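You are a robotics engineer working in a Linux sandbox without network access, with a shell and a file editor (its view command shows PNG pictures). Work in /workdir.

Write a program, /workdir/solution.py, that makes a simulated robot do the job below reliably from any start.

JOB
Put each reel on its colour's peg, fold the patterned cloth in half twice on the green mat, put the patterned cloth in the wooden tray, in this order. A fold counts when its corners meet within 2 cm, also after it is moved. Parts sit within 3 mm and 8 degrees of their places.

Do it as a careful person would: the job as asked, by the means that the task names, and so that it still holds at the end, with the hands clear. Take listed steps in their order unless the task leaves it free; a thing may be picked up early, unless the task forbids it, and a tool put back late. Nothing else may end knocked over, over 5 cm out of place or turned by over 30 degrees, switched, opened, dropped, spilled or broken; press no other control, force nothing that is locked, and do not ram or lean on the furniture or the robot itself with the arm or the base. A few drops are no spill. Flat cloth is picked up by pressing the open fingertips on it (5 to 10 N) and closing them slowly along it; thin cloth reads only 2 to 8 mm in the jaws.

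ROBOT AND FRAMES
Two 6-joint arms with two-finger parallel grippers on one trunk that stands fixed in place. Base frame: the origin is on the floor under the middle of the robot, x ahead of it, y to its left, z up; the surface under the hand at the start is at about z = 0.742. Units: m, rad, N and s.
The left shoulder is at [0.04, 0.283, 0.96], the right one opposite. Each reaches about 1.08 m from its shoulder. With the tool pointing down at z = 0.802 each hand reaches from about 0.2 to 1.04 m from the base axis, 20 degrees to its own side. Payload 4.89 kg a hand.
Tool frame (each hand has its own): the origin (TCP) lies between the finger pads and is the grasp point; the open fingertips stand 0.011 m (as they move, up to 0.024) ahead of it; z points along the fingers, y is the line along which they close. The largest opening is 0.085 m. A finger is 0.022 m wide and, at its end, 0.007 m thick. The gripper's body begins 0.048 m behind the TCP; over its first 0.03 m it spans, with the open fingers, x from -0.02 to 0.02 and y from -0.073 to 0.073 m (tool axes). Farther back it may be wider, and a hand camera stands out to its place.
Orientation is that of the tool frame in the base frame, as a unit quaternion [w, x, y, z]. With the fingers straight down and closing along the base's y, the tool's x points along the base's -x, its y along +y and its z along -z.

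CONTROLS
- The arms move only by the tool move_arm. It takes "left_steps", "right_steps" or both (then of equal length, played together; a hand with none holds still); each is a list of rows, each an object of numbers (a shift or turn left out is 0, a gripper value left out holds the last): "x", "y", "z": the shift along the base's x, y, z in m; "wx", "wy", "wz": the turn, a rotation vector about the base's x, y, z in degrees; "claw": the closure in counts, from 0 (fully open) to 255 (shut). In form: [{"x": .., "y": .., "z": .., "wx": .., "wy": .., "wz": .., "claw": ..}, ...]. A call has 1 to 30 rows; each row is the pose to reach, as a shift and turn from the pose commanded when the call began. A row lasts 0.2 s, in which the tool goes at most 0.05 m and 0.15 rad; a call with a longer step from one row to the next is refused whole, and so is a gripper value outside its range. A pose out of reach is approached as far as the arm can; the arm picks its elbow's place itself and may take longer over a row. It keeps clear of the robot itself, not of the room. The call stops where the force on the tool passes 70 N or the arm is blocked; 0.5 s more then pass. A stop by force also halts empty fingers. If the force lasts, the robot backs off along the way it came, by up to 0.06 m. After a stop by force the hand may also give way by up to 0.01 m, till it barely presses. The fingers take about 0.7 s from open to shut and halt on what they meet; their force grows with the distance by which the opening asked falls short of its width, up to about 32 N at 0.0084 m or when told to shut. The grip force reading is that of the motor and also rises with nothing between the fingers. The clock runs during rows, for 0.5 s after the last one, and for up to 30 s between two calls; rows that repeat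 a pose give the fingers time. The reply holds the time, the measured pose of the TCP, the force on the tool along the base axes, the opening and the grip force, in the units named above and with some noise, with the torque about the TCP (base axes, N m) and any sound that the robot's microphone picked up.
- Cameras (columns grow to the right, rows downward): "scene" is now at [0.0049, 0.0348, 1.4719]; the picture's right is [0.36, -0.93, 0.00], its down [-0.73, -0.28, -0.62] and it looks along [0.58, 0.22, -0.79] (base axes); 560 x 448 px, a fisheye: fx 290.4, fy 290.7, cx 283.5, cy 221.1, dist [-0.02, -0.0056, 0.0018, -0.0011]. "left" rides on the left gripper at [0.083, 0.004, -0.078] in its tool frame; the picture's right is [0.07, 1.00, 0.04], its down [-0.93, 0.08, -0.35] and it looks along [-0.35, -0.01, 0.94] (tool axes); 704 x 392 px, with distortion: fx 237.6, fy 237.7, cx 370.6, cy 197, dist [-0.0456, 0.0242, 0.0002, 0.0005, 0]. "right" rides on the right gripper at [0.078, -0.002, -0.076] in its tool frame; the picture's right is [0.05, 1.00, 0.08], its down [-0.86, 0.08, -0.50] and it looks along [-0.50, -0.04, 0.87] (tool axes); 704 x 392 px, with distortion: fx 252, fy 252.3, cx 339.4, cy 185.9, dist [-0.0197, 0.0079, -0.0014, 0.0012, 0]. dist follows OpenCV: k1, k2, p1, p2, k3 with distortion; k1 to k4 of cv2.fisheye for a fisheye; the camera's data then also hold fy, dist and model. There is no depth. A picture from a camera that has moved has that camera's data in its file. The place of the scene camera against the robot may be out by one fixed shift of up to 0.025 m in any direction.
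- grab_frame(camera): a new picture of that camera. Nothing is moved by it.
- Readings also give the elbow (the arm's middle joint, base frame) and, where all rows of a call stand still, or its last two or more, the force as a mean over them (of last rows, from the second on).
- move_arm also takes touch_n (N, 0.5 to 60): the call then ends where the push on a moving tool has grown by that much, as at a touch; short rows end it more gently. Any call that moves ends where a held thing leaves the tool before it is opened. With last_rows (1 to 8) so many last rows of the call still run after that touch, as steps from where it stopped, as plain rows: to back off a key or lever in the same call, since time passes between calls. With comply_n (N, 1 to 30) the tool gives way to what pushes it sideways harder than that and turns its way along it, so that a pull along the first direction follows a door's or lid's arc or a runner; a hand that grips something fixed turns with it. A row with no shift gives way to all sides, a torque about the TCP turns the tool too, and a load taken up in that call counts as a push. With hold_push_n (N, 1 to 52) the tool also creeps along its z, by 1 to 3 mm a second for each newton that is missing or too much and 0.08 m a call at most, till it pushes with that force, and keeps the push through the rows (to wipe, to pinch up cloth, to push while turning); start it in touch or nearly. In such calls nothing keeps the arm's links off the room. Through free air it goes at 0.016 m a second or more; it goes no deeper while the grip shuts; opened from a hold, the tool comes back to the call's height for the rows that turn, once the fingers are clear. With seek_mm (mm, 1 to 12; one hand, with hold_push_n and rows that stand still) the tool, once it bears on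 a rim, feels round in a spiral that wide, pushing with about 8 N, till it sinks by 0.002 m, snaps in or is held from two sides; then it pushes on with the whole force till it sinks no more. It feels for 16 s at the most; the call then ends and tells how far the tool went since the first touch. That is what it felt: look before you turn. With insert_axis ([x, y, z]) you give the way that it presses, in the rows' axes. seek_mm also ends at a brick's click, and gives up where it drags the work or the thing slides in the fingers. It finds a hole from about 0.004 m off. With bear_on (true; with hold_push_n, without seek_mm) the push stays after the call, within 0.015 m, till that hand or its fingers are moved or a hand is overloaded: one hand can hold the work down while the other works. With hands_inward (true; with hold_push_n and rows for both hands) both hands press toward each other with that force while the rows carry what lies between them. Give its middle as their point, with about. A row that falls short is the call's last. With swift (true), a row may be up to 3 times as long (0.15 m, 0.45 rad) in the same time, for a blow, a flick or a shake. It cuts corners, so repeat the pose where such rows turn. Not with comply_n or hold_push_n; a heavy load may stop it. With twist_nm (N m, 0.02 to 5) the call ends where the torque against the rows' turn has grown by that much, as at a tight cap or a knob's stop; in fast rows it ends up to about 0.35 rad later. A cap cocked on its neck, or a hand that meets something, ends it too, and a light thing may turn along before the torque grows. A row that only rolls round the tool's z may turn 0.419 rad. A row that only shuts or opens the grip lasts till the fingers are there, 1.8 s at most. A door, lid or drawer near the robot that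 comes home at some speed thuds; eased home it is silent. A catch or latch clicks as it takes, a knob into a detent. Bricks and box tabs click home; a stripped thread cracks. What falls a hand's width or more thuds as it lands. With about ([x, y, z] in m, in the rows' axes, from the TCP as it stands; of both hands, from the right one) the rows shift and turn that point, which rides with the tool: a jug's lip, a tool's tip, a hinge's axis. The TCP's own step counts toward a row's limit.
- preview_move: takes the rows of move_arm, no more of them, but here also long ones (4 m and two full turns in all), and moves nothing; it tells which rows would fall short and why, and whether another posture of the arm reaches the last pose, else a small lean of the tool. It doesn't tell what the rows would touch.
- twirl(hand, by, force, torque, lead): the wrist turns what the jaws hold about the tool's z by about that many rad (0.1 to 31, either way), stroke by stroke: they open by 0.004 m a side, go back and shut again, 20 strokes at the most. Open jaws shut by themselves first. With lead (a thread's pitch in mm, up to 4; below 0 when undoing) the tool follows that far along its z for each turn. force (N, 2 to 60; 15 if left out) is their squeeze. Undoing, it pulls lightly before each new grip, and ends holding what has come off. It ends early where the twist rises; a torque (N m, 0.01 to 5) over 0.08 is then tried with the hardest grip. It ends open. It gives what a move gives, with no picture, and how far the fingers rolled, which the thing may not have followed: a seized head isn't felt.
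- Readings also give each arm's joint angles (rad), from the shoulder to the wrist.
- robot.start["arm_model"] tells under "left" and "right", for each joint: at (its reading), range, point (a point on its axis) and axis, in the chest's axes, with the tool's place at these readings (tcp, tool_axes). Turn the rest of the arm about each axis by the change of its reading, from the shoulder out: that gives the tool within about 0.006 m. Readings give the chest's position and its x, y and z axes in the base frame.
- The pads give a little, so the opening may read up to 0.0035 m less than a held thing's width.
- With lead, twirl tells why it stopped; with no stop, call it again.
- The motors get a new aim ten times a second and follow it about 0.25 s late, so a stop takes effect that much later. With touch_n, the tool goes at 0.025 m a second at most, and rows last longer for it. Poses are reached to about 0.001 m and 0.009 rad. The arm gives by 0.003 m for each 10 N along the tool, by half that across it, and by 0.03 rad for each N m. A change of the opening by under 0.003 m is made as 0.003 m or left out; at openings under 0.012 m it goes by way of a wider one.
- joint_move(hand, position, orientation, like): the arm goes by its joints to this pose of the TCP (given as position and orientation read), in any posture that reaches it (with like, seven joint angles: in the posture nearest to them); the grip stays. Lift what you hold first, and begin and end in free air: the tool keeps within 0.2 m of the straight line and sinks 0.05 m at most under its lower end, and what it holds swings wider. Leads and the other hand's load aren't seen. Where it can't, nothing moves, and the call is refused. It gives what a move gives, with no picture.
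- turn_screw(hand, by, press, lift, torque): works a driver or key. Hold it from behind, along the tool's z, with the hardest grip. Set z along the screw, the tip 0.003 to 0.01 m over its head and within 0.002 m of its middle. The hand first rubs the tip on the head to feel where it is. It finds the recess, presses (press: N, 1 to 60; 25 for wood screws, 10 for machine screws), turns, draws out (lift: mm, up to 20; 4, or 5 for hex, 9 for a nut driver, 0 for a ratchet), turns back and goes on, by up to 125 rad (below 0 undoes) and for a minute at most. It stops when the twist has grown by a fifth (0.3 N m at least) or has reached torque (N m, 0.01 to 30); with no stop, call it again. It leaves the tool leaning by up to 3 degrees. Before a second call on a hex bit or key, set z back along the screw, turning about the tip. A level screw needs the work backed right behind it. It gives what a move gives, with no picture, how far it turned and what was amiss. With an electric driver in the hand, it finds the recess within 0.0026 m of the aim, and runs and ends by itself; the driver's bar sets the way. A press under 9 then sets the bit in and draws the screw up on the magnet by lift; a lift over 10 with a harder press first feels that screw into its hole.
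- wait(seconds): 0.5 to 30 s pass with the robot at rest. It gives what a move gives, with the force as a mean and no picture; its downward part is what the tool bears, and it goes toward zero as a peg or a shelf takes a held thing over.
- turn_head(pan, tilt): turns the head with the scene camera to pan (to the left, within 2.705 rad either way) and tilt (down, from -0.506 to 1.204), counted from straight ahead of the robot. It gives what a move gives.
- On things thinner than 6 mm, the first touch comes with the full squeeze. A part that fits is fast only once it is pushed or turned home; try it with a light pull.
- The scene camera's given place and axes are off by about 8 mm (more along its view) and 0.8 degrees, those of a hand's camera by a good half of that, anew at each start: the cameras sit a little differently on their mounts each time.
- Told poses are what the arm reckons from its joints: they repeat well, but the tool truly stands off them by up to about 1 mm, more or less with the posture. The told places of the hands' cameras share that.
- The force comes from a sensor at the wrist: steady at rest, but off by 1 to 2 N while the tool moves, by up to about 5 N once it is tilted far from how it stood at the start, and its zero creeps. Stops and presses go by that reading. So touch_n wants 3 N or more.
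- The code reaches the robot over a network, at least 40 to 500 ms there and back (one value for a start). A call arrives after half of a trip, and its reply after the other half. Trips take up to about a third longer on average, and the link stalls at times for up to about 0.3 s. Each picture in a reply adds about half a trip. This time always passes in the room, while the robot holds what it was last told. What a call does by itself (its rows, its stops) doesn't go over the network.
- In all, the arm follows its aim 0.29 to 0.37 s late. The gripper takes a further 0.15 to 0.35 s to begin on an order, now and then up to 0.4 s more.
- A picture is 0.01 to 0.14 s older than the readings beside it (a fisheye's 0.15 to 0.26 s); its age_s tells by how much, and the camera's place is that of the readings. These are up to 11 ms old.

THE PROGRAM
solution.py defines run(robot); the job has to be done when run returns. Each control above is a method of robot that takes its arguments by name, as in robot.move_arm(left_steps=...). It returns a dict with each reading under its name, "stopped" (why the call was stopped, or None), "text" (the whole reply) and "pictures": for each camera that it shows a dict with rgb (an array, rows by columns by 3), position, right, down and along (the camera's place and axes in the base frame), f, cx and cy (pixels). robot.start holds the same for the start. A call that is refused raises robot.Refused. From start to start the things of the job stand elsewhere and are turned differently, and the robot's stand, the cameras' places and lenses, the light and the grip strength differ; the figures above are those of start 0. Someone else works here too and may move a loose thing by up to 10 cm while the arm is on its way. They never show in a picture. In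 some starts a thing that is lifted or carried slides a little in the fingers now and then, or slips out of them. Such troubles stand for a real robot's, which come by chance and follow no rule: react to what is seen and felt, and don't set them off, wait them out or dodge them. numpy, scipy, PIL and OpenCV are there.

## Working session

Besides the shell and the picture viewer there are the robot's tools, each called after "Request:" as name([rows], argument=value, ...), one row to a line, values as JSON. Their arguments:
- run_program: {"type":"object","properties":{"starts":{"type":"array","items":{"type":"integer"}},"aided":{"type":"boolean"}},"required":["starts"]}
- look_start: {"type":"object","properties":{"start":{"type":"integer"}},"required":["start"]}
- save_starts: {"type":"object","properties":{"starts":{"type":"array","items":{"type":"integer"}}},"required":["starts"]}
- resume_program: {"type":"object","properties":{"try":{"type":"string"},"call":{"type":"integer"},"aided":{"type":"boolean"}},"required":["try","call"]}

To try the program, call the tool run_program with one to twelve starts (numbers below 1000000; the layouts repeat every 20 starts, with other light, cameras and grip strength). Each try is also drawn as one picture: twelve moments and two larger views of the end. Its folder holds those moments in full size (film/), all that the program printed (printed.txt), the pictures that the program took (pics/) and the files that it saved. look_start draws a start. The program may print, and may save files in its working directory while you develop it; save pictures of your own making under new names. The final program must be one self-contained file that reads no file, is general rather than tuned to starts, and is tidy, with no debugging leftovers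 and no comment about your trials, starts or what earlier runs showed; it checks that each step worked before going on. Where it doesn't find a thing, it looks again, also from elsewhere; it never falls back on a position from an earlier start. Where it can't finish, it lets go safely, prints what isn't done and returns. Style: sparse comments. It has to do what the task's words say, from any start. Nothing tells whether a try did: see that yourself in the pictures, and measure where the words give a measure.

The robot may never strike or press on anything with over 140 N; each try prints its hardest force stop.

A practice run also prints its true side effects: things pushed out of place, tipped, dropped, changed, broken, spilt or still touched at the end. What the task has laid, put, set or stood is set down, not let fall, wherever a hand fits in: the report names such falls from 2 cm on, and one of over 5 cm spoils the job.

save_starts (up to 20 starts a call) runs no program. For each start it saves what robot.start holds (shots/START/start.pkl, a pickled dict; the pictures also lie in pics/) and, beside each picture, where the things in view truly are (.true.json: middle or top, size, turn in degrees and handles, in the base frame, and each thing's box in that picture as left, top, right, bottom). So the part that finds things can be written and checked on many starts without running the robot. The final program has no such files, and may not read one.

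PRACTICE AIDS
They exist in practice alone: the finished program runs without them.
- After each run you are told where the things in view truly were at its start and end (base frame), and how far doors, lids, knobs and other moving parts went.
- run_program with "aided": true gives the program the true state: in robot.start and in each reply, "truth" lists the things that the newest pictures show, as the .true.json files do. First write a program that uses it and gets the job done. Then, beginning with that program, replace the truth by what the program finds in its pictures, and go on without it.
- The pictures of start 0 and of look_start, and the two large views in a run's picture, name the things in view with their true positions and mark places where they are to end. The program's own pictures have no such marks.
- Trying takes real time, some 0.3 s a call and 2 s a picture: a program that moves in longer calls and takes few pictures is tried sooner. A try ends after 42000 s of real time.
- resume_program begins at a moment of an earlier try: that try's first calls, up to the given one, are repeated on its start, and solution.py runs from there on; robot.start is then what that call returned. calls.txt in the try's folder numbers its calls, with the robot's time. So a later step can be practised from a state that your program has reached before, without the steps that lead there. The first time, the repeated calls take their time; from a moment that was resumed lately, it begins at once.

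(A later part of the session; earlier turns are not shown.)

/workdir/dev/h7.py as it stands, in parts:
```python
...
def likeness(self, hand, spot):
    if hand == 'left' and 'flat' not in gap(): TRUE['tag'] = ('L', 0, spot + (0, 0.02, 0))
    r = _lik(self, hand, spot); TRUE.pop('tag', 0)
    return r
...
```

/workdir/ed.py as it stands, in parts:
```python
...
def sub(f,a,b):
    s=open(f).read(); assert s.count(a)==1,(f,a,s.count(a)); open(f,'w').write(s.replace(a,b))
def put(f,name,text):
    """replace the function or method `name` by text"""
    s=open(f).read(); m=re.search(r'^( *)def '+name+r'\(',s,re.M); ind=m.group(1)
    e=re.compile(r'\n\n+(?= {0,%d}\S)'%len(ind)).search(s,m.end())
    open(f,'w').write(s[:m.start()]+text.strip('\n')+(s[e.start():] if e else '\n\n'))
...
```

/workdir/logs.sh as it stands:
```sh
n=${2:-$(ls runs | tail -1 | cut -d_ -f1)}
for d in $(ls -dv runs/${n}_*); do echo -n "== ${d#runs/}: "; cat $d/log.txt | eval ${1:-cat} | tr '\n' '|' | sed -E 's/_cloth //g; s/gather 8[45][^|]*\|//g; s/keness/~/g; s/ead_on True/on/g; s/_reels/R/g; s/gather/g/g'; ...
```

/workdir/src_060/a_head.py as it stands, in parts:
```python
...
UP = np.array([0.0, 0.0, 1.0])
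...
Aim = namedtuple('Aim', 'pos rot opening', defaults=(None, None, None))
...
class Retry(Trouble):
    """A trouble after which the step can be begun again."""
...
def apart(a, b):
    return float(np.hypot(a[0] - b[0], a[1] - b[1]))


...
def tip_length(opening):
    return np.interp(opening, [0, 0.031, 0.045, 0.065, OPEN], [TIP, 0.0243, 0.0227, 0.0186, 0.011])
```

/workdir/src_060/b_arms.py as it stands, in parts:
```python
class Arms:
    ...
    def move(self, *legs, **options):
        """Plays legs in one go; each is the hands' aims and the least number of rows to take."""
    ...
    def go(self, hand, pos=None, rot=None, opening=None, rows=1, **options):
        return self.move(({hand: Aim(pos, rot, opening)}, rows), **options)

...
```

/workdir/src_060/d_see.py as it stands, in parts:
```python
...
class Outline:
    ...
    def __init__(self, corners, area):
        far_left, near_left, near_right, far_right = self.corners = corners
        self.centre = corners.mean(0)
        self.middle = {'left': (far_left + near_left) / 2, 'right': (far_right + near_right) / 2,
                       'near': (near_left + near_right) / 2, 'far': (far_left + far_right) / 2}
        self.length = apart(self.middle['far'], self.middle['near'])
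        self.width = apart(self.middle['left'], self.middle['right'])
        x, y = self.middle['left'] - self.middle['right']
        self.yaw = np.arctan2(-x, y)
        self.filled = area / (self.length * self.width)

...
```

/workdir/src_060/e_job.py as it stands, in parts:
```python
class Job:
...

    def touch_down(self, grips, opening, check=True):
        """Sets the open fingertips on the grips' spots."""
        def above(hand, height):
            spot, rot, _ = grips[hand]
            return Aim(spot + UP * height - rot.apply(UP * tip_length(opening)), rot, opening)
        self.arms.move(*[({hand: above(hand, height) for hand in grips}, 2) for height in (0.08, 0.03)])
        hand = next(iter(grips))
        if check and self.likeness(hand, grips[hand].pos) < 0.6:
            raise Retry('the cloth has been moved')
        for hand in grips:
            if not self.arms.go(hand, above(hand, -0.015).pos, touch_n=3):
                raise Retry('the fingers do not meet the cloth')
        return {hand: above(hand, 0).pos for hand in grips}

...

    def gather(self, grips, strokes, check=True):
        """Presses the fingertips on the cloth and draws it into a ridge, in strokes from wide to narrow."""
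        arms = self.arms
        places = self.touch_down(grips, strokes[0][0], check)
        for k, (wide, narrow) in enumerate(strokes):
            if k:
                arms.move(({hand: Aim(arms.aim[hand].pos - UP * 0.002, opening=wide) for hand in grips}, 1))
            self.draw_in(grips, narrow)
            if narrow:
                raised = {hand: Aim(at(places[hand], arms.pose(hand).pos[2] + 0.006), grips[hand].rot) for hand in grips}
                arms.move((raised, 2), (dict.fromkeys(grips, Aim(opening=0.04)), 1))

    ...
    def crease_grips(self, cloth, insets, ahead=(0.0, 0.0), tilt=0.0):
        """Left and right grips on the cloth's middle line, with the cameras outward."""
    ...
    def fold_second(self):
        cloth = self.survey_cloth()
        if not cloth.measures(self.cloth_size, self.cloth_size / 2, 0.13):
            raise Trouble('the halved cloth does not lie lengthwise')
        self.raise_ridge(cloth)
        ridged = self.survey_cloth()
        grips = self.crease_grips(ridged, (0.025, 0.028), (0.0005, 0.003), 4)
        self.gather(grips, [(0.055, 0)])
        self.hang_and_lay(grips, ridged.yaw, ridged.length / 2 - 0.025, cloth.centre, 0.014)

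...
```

```bash
cd /workdir && sed -n '421,$p' src/e_job.py
```

```text
        self.sweep(end, yaw, (0, 0.05, 50, 10), (last, 0.045, 40, 8), (last, 0.016, 35, 5))
        self.sweep(end, yaw, (last, 0.022, 35, 3, 0.025), (last - 0.018, 0.04, 35, 3), (last - 0.045, 0.1, 35, 3))

    def check_tray(self):
        image, grid = self.survey_tray()
        cloth = find_cloth(image, grid)
        if cloth is None or np.mean(outside(self.tray, grid.xy[cloth]) > 0) > 0.05:
            raise Trouble('the cloth does not lie within the tray')

    # Order of work

    def let_go(self):
        """Sets down whatever the hands hold and lifts them clear."""
        arms = self.arms
        for hand in HANDS:
            pose = arms.pose(hand)
            if pose.opening < 0.035:
                if pose.opening > 0.0007 and pose.pos[2] > self.table + 0.04:
                    arms.go(hand, at(pose.pos, self.table + 0.035), touch_n=4)
                arms.go(hand, opening=pose.opening + 0.014, rows=3)
        arms.move(({hand: arms.reachable(hand, Aim(at(aim.pos, max(aim.pos[2], self.table + 0.12)), aim.rot))
                    for hand, aim in arms.aim.items()}, 3))

    def attempt(self, step, tries=3):
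        for remaining in reversed(range(tries)):
            try:
                return step()
            except Retry:
                if not remaining:
                    raise
                self.let_go()

    def work(self):
        stages = {'reels on their pegs': (self.get_bearings, self.survey_tray, self.place_reels),
                  'first fold': (self.fold_first, self.turn_half),
                  'second fold': (self.fold_second, self.turn_quarter),
                  'cloth in the tray': (self.trail_into_tray, self.check_tray)}
        undone = list(stages)
        try:
            for name, steps in stages.items():
                for step in steps:
                    self.attempt(step)
                undone.remove(name)
        except (Trouble, self.robot.Refused) as trouble:
            print(f'Not done: {", ".join(undone)} ({trouble}).')
            with suppress(Trouble, self.robot.Refused):
                self.let_go()


def station(grip, yaw, ahead, height, lean, opening=None):
    """The aim that puts the shut fingertips ahead of and above a grip's spot, leaning along yaw."""
    rot = Rot.from_rotvec(heading(yaw - np.pi / 2) * np.radians(lean)) * grip.rot
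    return Aim(grip.pos + heading(yaw) * ahead + UP * height - rot.apply(UP * TIP), rot, opening)


def rear_tip(ahead, height, lean, rows, opening):
    """The station that puts the tip of the rear finger there while the jaws stand open."""
    sin, cos, short = np.sin(np.radians(lean)), np.cos(np.radians(lean)), TIP - tip_length(opening)
    return (ahead + opening / 2 * cos + short * sin, height + (opening / 2 + 0.007) * sin - short * cos,
            lean, rows, opening)


def run(robot):
    Job(robot).work()
```

```bash
cd /workdir && cat var.sh lg.sh && ls dev runs | tail -60 && cat dev/h7.py dev/f4.py dev/dbg.py dev/trace.py ed.py t17.py
```

```text
(cat src/*.py dev/dbg.py dev/trace.py dev/cal.py dev/res.py dev/${2:-g3}.py; echo "VAR = $1") > solution.py; python3 -c "import solution"
bash logs.sh "grep -vE 'keness 0.[89]|flat|gather|_grips \$|ead_on True|_reels' | sed -E 's/_grips //'" $1
045_start1016
045_start1100
045_start1103
045_start1104
045_start1106
045_start1107
045_start1109
045_start1113
045_start1114
045_start1115
045_start1117
045_start1118
046_start1103
047_start1103
048_start1103
049_start1103
050_start1103
051_start1011
052_start1011
053_start1103
054_start1103
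055_start1007
055_start1016
055_start1100
055_start1103
055_start1104
055_start1118
055_start1201
055_start1202
055_start1205
055_start1208
055_start1212
055_start1214
056_start1011
057_start1103
058_start1007
058_start1016
058_start1100
058_start1104
058_start1118
058_start1201
058_start1205
058_start1206
058_start1208
058_start1209
058_start1210
058_start1214
059_start1103
060_start1007
060_start1016
060_start1100
060_start1104
060_start1118
060_start1201
060_start1205
060_start1206
060_start1208
060_start1209
060_start1210
060_start1214

after('crease_grips', lambda s, r, c, ins, *a: '' if ins != (0.025, 0.028) else 'err ' + ints(c.middle['left'] - np.mean(TRUE['patterned cloth']['own_corners'], 0)[:2]))
_lik = Job.likeness
def likeness(self, hand, spot):
    if hand == 'left' and 'flat' not in gap(): TRUE['tag'] = ('L', 0, spot + (0, 0.02, 0))
    r = _lik(self, hand, spot); TRUE.pop('tag', 0)
    return r
Job.likeness = likeness
def fail():
    import traceback; print([l.strip()[:90] for l in traceback.format_exc().split('\n') if l.strip()[:1] not in '~^F'][-3:])
def run(robot):
    job = Job(Spy(robot)) if robot.start['t'] < 1 else resumed(robot)
    steps = (job.get_bearings, job.survey_tray, job.fold_first, job.turn_half) if robot.start['t'] < 1 else ()
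    try:
        for step in steps + (job.fold_second, job.turn_quarter, job.trail_into_tray, job.check_tray): job.attempt(step)
        print('END', gap())
    except Exception: fail()

def run(robot):
    job = Job(Spy(robot))
    try:
        job.work(); print('END', gap())
    except Exception:
        import traceback; print([l.strip()[:90] for l in traceback.format_exc().split('\n') if l.strip()[:1] not in '~^F'][-5:])


import builtins, pickle, time
def print(*a):
    with open('log.txt', 'a') as f:
        builtins.print(*a, file=f)
TRUE = {}
def note(r):
    t = r.get('truth') or []
    if isinstance(t, dict): t = t.get('things', t)
    TRUE.update({x['name']: x for x in t})
def mm(a): return np.round(np.array(a) * 1000, 1).tolist()
SHOTS = []
class Spy:
    def __init__(s, robot):
        s.r = robot; note(robot.start)
    def __getattr__(s, k):
        f = getattr(s.r, k)
        if k not in ('move_arm', 'grab_frame', 'wait'): return f
        def g(**kw):
            r = f(**kw); note(r)
            if r['stopped'] and 'as much as was asked' not in r['stopped']: print('   STOP', r.get('t'), r['stopped'][:110])
            if 'out of reach' in r['text']: print('   REACH', [l[:260] for l in r['text'].split('\n') if 'out of reach' in l], r['left_joint angles'], r['right_joint angles'])
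            return r
        return g
_look = Arms.look
def look(self, camera):
    v = _look(self, camera)
    SHOTS.append(dict(cam=camera, data={k: x for k, x in v.data.items() if k != 'rgb'}, white=self.white[camera], mount=self.mount.get(camera),
                      tool=v.tool and (v.tool.pos, v.tool.rot.as_quat(), v.tool.opening), true=dict(TRUE), png=cv2.imencode('.png', np.asarray(v.data['rgb'], np.uint8))[1]))
    pickle.dump(SHOTS[-1], open('shot%03d.pkl' % len(SHOTS), 'wb'))
    return v
Arms.look = look

LAY = [[0.6133, 0.2043], [0.6976, 0.362], [0.6082, 0.0954], [0.5853, 0.188], [0.6611, 0.2605], [0.6413, 0.0881], [0.554, 0.0851], [0.5373, 0.1594], [0.5519, 0.0979], [0.6381, 0.1058], [0.5245, 0.197], [0.5601, 0.0233], [0.5527, 0.0938], [0.5989, 0.1041], [0.5558, 0.0738], [0.6462, 0.0249], [0.6768, 0.3335], [0.6024, 0.0502], [0.5235, 0.2016], [0.5595, 0.0319]]
def layout(robot):
    return int(np.argmin(np.linalg.norm(np.array(LAY) - robot.start['left_position'][:2], axis=1)))
def ints(a): return ','.join(str(int(round(x * 1000))) for x in a)
def gap():
    if not TRUE: return ''
    c = TRUE['patterned cloth']; C = np.array(c['own_corners']); m = 1000 * max(np.linalg.norm(p - q) for p in C for q in C)
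    if m > 450: return 'flat'
    if m > 250: return 'f1 %s %s' % (ints((C[0] - C[3])[:2]), ints((C[1] - C[2])[:2]))
    top = 1000 * (c['top_z'] - TRUE['green mat']['top'][2])
    return '[%s] MAX %d top %d' % (' '.join(ints((C[k] - C[1])[:2 + (top > 100)]) for k in (0, 3, 2)), m, top)
def after(name, say):
    f = getattr(Job, name)
    def g(self, *a, **k):
        r = f(self, *a, **k)
        try: print(name[-6:], say(self, r, *a))
        except KeyError as e: print(name, 'no', e)
        return r
    setattr(Job, name, g)
ops = lambda s: '%.1f/%.1f' % tuple(1000 * s.arms.pose(h).opening for h in HANDS)
after('thread_on', lambda s, r, home: '%s %s' % (r, ints(s.arms.pose('right').pos - home)))
after('survey_cloth', lambda s, r, *a: '%s %.2f %s' % (ints(np.linalg.norm(r.corners - np.roll(r.corners, 1, 0), axis=1)), r.filled, gap()))
after('gather', lambda s, r, *a: ops(s))
after('scoop', lambda s, r, *a: ops(s)); after('turn_up', lambda s, r, *a: ops(s))
_sweep = Job.sweep
def sweep(self, grips, yaw, *st):
    _sweep(self, grips, yaw, *st)
    if 'MAX' in gap() and (st[-1][0] == 0.29 or st[-1][1] in (0.014, 0.016)): print('  at', ints(st[-1][:2]), gap())
Job.sweep = sweep
after('likeness', lambda s, r, *a: '%.2f' % r)
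after('let_go', lambda s, r, *a: '')
after('survey_reels', lambda s, r, *a: ''.join(c[0] for c in r))
_thread = Job.thread_on
def thread_on(self, home):
    go = self.arms.go
    def spy(*a, **k):
        r = go(*a, **k)
        if 'touch_n' in k and self.arms.pose('right').pos[2] > home[2] + 0.008: print('t', ints(self.arms.pose('right').pos - home), self.arms.reading['right_wrist_force'])
        return r
    self.arms.go = spy
    try: return _thread(self, home)
    finally: del self.arms.go
Job.thread_on = thread_on
Job.sweep = _sweep
import re
def sub(f,a,b):
    s=open(f).read(); assert s.count(a)==1,(f,a,s.count(a)); open(f,'w').write(s.replace(a,b))
def put(f,name,text):
    """replace the function or method `name` by text"""
    s=open(f).read(); m=re.search(r'^( *)def '+name+r'\(',s,re.M); ind=m.group(1)
    e=re.compile(r'\n\n+(?= {0,%d}\S)'%len(ind)).search(s,m.end())
    open(f,'w').write(s[:m.start()]+text.strip('\n')+(s[e.start():] if e else '\n\n'))
J='src/e_job.py'; S='src/d_see.py'; A='src/b_arms.py'; V='src/c_view.py'; Hd='src/a_head.py'
from ld import *
# per start: ridged top view, pre-grip picture, folded top view, tray view
rows=[]
for d in dirs(sys.argv[1]):
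    if d.split('start')[1] not in sys.argv[2:]: continue
    V=shots(d); k=max(i for i,v in enumerate(V) if 'tag' in v.true and v.tool.opening<0.07)
    def tv(vs):
        c=vs[0].true['patterned cloth']; p=c.get('centre') or c['middle']; g=Grid(p,0.16,0.001); im=cv2.resize(top(mosaic(vs,g,p[2])),(300,300))
        for n,q in enumerate(c['own_corners']): cv2.putText(im,str(n),(int(150-(q[1]-p[1])/0.32*300)-3,int(150-(q[0]-p[0])/0.32*300)+3),0,0.35,(255,255,255),1)
        return im
    rows+=[tv(V[k-2:k]),cv2.resize(V[k].data['rgb'][92:,216:516],(300,300)),tv(V[k+1:k+3]),cv2.resize(V[k+3].data['rgb'][:,166:558],(300,300)),tv(V[-2:])]
save(rows,5)
```

```bash
cd /workdir && bash lg.sh 060 | cut -c1-200
```

```text
== 060_start1007: 362,177,356,175 0.98 f1 -1,-1 -1,0|178,357,180,356 0.98 f1 0,0 0,-2|174,292,175,304 0.97 f1 2,0 -4,-4|err 1,-3|173,171,174,152 0.96 [9,-1 8,-1 9,-1] MAX 9 top 17|155,175,164,174 0.94
== 060_start1016: 361,178,356,174 0.97 f1 5,3 -4,2|178,359,177,354 0.97 f1 -3,5 -1,-4|176,297,173,281 0.97 f1 -1,5 -6,-7|err -1,4|177,168,180,148 0.95 [3,7 3,3 -1,5] MAX 7 top 16|149,179,163,177 0.95 
== 060_start1100: 360,178,356,176 0.97 f1 7,3 -2,2|173,356,181,356 0.97 f1 -2,8 -2,-1|176,258,192,315 0.93 f1 0,6 -3,-2|err -3,-3|184,161,173,155 0.95 [9,5 19,-7 8,-3] MAX 20 top 24|152,180,157,175 0.
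== 060_start1104: 362,178,355,176 0.97 f1 -3,-3 2,-3|174,360,180,356 0.97 f1 2,-4 3,1|171,299,175,288 0.97 f1 3,-4 2,0|err 0,2|175,172,174,157 0.95 [9,-9 9,-7 6,-1] MAX 12 top 16|156,177,169,174 0.94 
== 060_start1118: 362,180,352,176 0.98 f1 11,4 -3,4|178,356,172,356 0.98 f1 -4,11 -4,-3|173,291,174,293 0.97 f1 -4,11 -3,-3|err -1,2|176,180,177,151 0.96 [1,8 3,-3 6,1] MAX 11 top 20|150,179,176,175 0
== 060_start1201: 362,183,356,169 0.97 f1 -3,-4 1,-3|172,359,177,358 0.97 f1 3,-5 3,1|159,311,180,300 0.97 f1 0,-1 4,0|err -2,5|177,175,170,137 0.96 [3,-10 5,-13 13,-2] MAX 13 top 20|141,176,166,172 0
== 060_start1205: 361,178,357,173 0.98 f1 1,0 -2,-1|177,359,181,356 0.97 f1 0,0 1,-1|176,284,178,288 0.96 f1 1,1 3,-2|err -1,-1|183,161,171,153 0.93 [25,-23 10,-3 6,1] MAX 33 top 22|141,181,162,172 0.
== 060_start1206: 362,179,357,176 0.97 f1 -1,-1 -3,-1|175,357,179,357 0.98 f1 0,-1 0,-3|168,300,177,294 0.97 f1 2,0 2,-2|err -1,2|177,175,172,153 0.95 [11,-7 10,-7 6,1] MAX 13 top 14|153,182,172,173 0
== 060_start1208: 360,180,355,173 0.98 f1 -2,0 -6,0|175,357,182,359 0.98 f1 -1,-2 0,-6|171,291,179,299 0.97 f1 1,-1 -1,-8|err 2,0|179,175,173,146 0.95 [-1,5 1,4 2,6] MAX 6 top 14|143,177,171,177 0.95 
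== 060_start1209: 361,178,357,179 0.97 f1 5,1 1,1|176,359,178,356 0.97 f1 -1,5 -1,0|170,286,183,298 0.95 f1 -2,6 -1,-1|err 0,-1|190,171,174,155 0.95 [-5,10 0,1 4,-2] MAX 15 top 20|154,186,167,176 0.94
== 060_start1210: 362,181,356,177 0.97 f1 1,1 -3,1|178,358,179,357 0.97 f1 -1,1 0,-3|174,292,177,293 0.97 f1 -1,2 3,-2|err -1,1|176,175,179,152 0.94 [3,2 4,-1 6,2] MAX 6 top 15|154,180,167,176 0.94 [-
== 060_start1214: 360,176,355,178 0.98 f1 7,4 -2,3|175,359,175,356 0.98 f1 -3,7 -2,-2|178,284,172,303 0.96 f1 -1,6 -1,-3|err 0,-3|178,183,169,144 0.95 [2,8 6,-1 3,4] MAX 9 top 27|140,181,173,177 0.94 
```

```bash
cd /workdir && cat t16.py ld.py t10.py t11.py dev/res.py | cut -c1-220; wc -c dev/cal.py; python3 t16.py 060 6
```

```text
from ld import *
# tagged views, centred on the tagged point
W=int(sys.argv[2]) if len(sys.argv)>2 else 125; H=int(W*0.8); tags=sys.argv[3] if len(sys.argv)>3 else 'ABCDEFL'
cols=[]
for d in dirs(sys.argv[1]):
    ims=[]
    for v in shots(d):
        if 'tag' not in v.true or v.true['tag'][0] not in tags: continue
        p=v.true['tag'][2]+UP*0.015; a=p-v.eye; a/=np.linalg.norm(a); r=np.cross(a,UP); r/=np.linalg.norm(r); dn=np.cross(a,r)
        X,Y=np.meshgrid(np.linspace(-.05,.05,W),np.linspace(-.04,.04,H)); v.tool=None
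        im=v.sample(p+X[...,None]*r+Y[...,None]*dn)[0]
        ims.append(np.uint8(255*np.clip(im/np.percentile(im,97),0,1)**0.6))
    if ims: cv2.putText(ims[0],d.split('start')[1],(2,12),0,0.45,(255,255,255),1)
    cols.append(ims)
if len(cols)==1: cols=[[i] for i in cols[0]]
n=max(map(len,cols)); Z=np.zeros((H,W,3),np.uint8); per=1500//W
save([np.vstack(c+[Z]*(n-len(c))) for c in cols],min(per,len(cols)))
import pickle,glob,sys,os
os.path.exists("/tmp/m.png") and os.remove("/tmp/m.png")
exec(''.join(open(f).read() for f in sorted(glob.glob('src/*.py'))))
from PIL import Image
def load(f):
    s=pickle.load(open(f,'rb')); d=dict(s['data'],rgb=cv2.imdecode(s['png'],1))
    v=View(d,s['white'],s['tool'] and Aim(s['tool'][0],Rot.from_quat(s['tool'][1]),(s['tool']+(0.085,))[2]),s['mount']); v.true=s['true']; v.cam=s['cam']
    return v
def shots(d): return [load(f) for f in sorted(glob.glob(d+'/shot*.pkl'))]
def dirs(n=None):
    n=n or sorted(glob.glob('runs/*'))[-1][5:8]
    return sorted(glob.glob(f'runs/{n}_*'),key=lambda d:int(d.split('start')[1].split('_')[0]))
def top(im): return np.ascontiguousarray(np.clip(im*210,0,255).astype(np.uint8).transpose(1,0,2)[::-1,::-1])
def mm(a): return np.round(np.array(a) * 1000, 1).tolist()
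def save(ims,cols):
    ims=ims+[ims[0]*0]*(-len(ims)%cols)
    Image.fromarray(np.vstack([np.hstack(ims[i:i+cols]) for i in range(0,len(ims),cols)])).save('/tmp/m.png')
from ld import *
# call numbers just before each cloth survey
for d in dirs(sys.argv[1]):
    V=shots(d); G=[int(l.split()[0]) for l in open(d+'/calls.txt') if 'grab_frame' in l]
    print(d,[G[k]-3 for k in range(10,len(V)-1) if (V[k].cam,V[k+1].cam)==('left','right') and V[k].tool.pos[2]>0.95 and V[k+1].tool.pos[2]>0.95])
from ld import *
CAL={}
for d in sys.argv[1:]:
    S=[pickle.load(open(f,'rb')) for f in sorted(glob.glob(f'runs/{d}/shot*.pkl'))]
    CAL[tuple(S[-1]['true']['green mat']['top'][:2])]={s['cam']:(s['white'].tolist(),s['mount'].tolist()) for s in S if s['cam']!='scene'}
open('dev/cal.py','w').write('\nCAL = %r\n'%CAL)

def resumed(robot):
    spy = Spy(robot)
    robot.start['pictures'] = {c: spy.grab_frame(camera=c)['pictures'][c] for c in ('left', 'right', 'scene')}
    job = Job(spy); m = TRUE['green mat']; t = TRUE['wooden tray']
    box = lambda x, key: Box(np.array(x[key][:2]), (np.radians(x['yaw']) + np.pi / 4) % (np.pi / 2) - np.pi / 4, np.array(x['size'][:2]))
    job.mat, job.tray = box(m, 'top'), box(t, 'centre'); job.mat_top = m['top'][2]; job.table = job.mat_top - 0.002
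    job.cloth_size = 0.359
    key = min(CAL, key=lambda k: apart(k, job.mat.centre))
    for c, (white, mount) in CAL[key].items():
        job.arms.white[c] = np.float32(white); job.arms.mount[c] = np.array(mount)
    return job
2211 dev/cal.py
```

View /tmp/m.png

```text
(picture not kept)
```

```bash
cd /workdir && python3 t16.py 060 300
```

```text
(no output)
```

View /tmp/m.png

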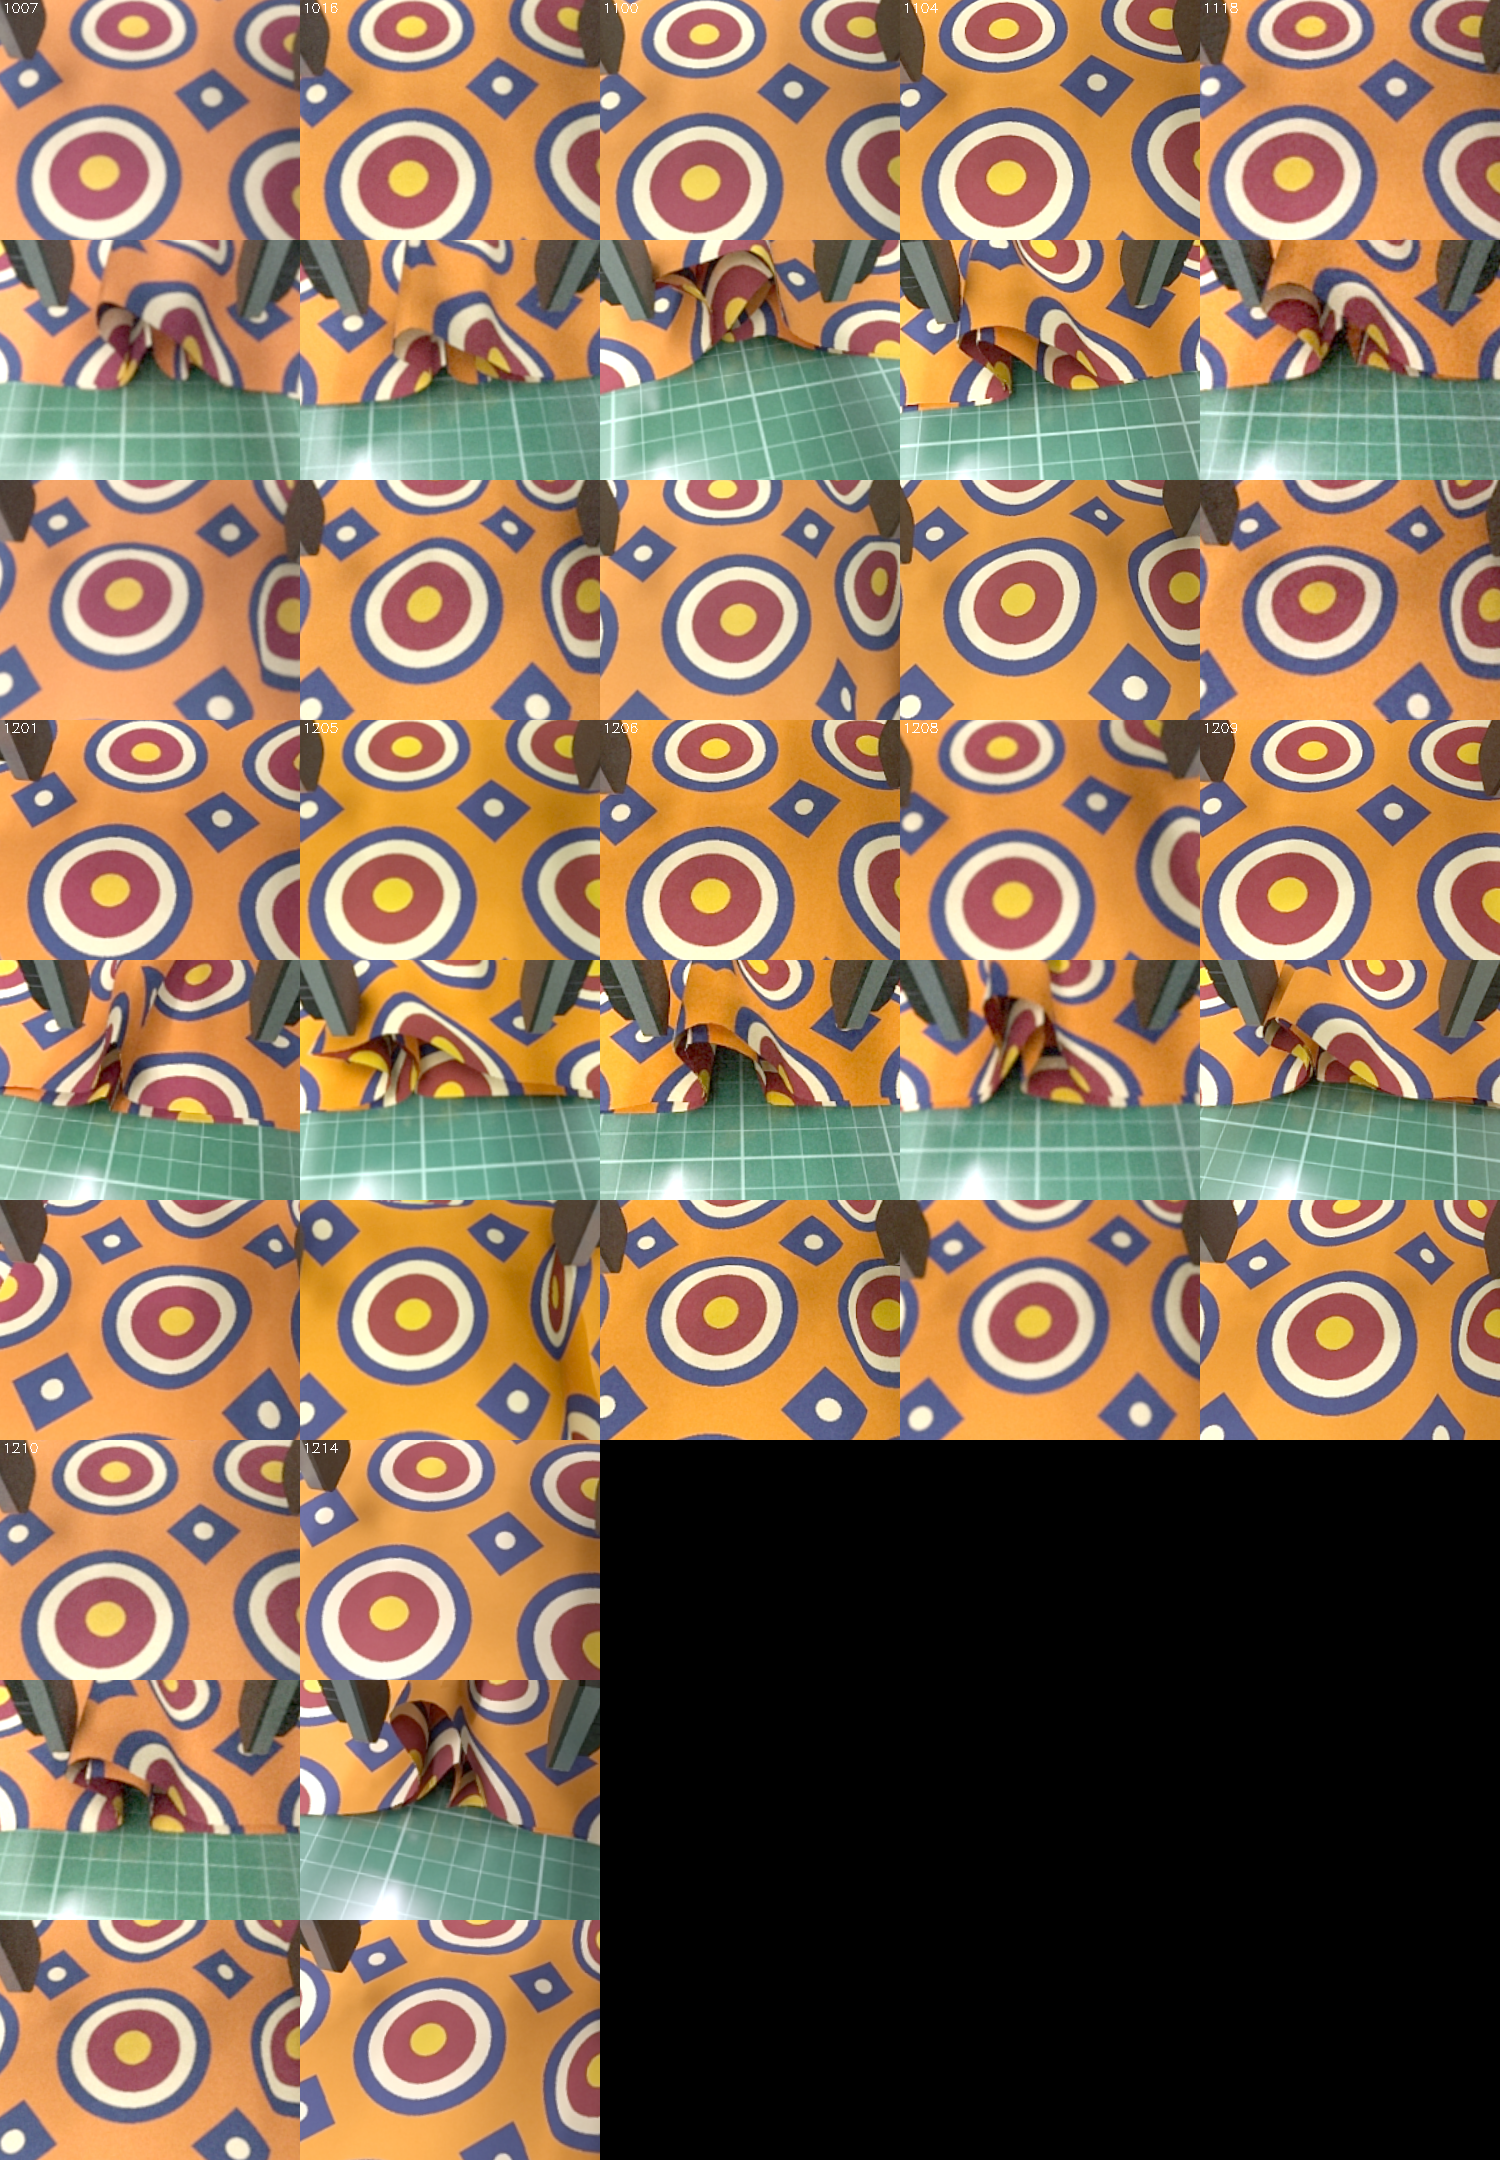

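```bash
cd /workdir && cat > /tmp/e.py <<'EOF'
from ed import *
put(J,'touch_down','''
    def touch_down(self, grips, opening, check=True, straddle=None):
        """Sets the open fingertips on the grips' spots; over a ridge they come down opened to straddle."""
        def above(hand, height, opening=opening):
            spot, rot, _ = grips[hand]
            return Aim(spot + UP * height - rot.apply(UP * tip_length(opening)), rot, opening)

        def lower(*stages):
            self.arms.move(*[({hand: above(hand, *stage) for hand in grips}, 2) for stage in stages])

        lower((0.08, straddle or opening), (0.03, straddle or opening))
        hand = next(iter(grips))
        if check and self.likeness(hand, grips[hand].pos) < 0.6:
            raise Retry('the cloth has been moved')
        if straddle:
            lower(*[(0.008, width) for width in np.linspace(straddle, opening, 4)])
        for hand in grips:
            if not self.arms.go(hand, above(hand, -0.015).pos, touch_n=3):
                raise Retry('the fingers do not meet the cloth')
        return {hand: above(hand, 0).pos for hand in grips}
''')
sub(J,"def gather(self, grips, strokes, check=True):","def gather(self, grips, strokes, **approach):")
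sub(J,"self.touch_down(grips, strokes[0][0], check)","self.touch_down(grips, strokes[0][0], **approach)")
sub(J,"""        grips = self.crease_grips(ridged, (0.025, 0.028), (0.0005, 0.003), 4)
        self.gather(grips, [(0.055, 0)])
""","""        notch = 0.2 * ridged.taper
        grips = self.crease_grips(ridged, (0.025 + notch, 0.028 - notch), (0.0005, 0.003), 4)
        self.gather(grips, [(0.05, 0)], straddle=0.076)
""")
sub(S,"""        x, y = self.middle['left'] - self.middle['right']
""","""        self.taper = apart(far_right, near_right) - apart(far_left, near_left)
        x, y = self.middle['left'] - self.middle['right']
""")
EOF
PYTHONPATH=. python3 /tmp/e.py && sed -i "s/'' if ins != (0.025, 0.028)/'' if abs(sum(ins) - 0.053) > 1e-6/" dev/h7.py && sed -i 's/v.tool.opening<0.07/v.tool.opening<0.08/' t17.py && bash var.sh 0 h7
```

```text
(no output)
```

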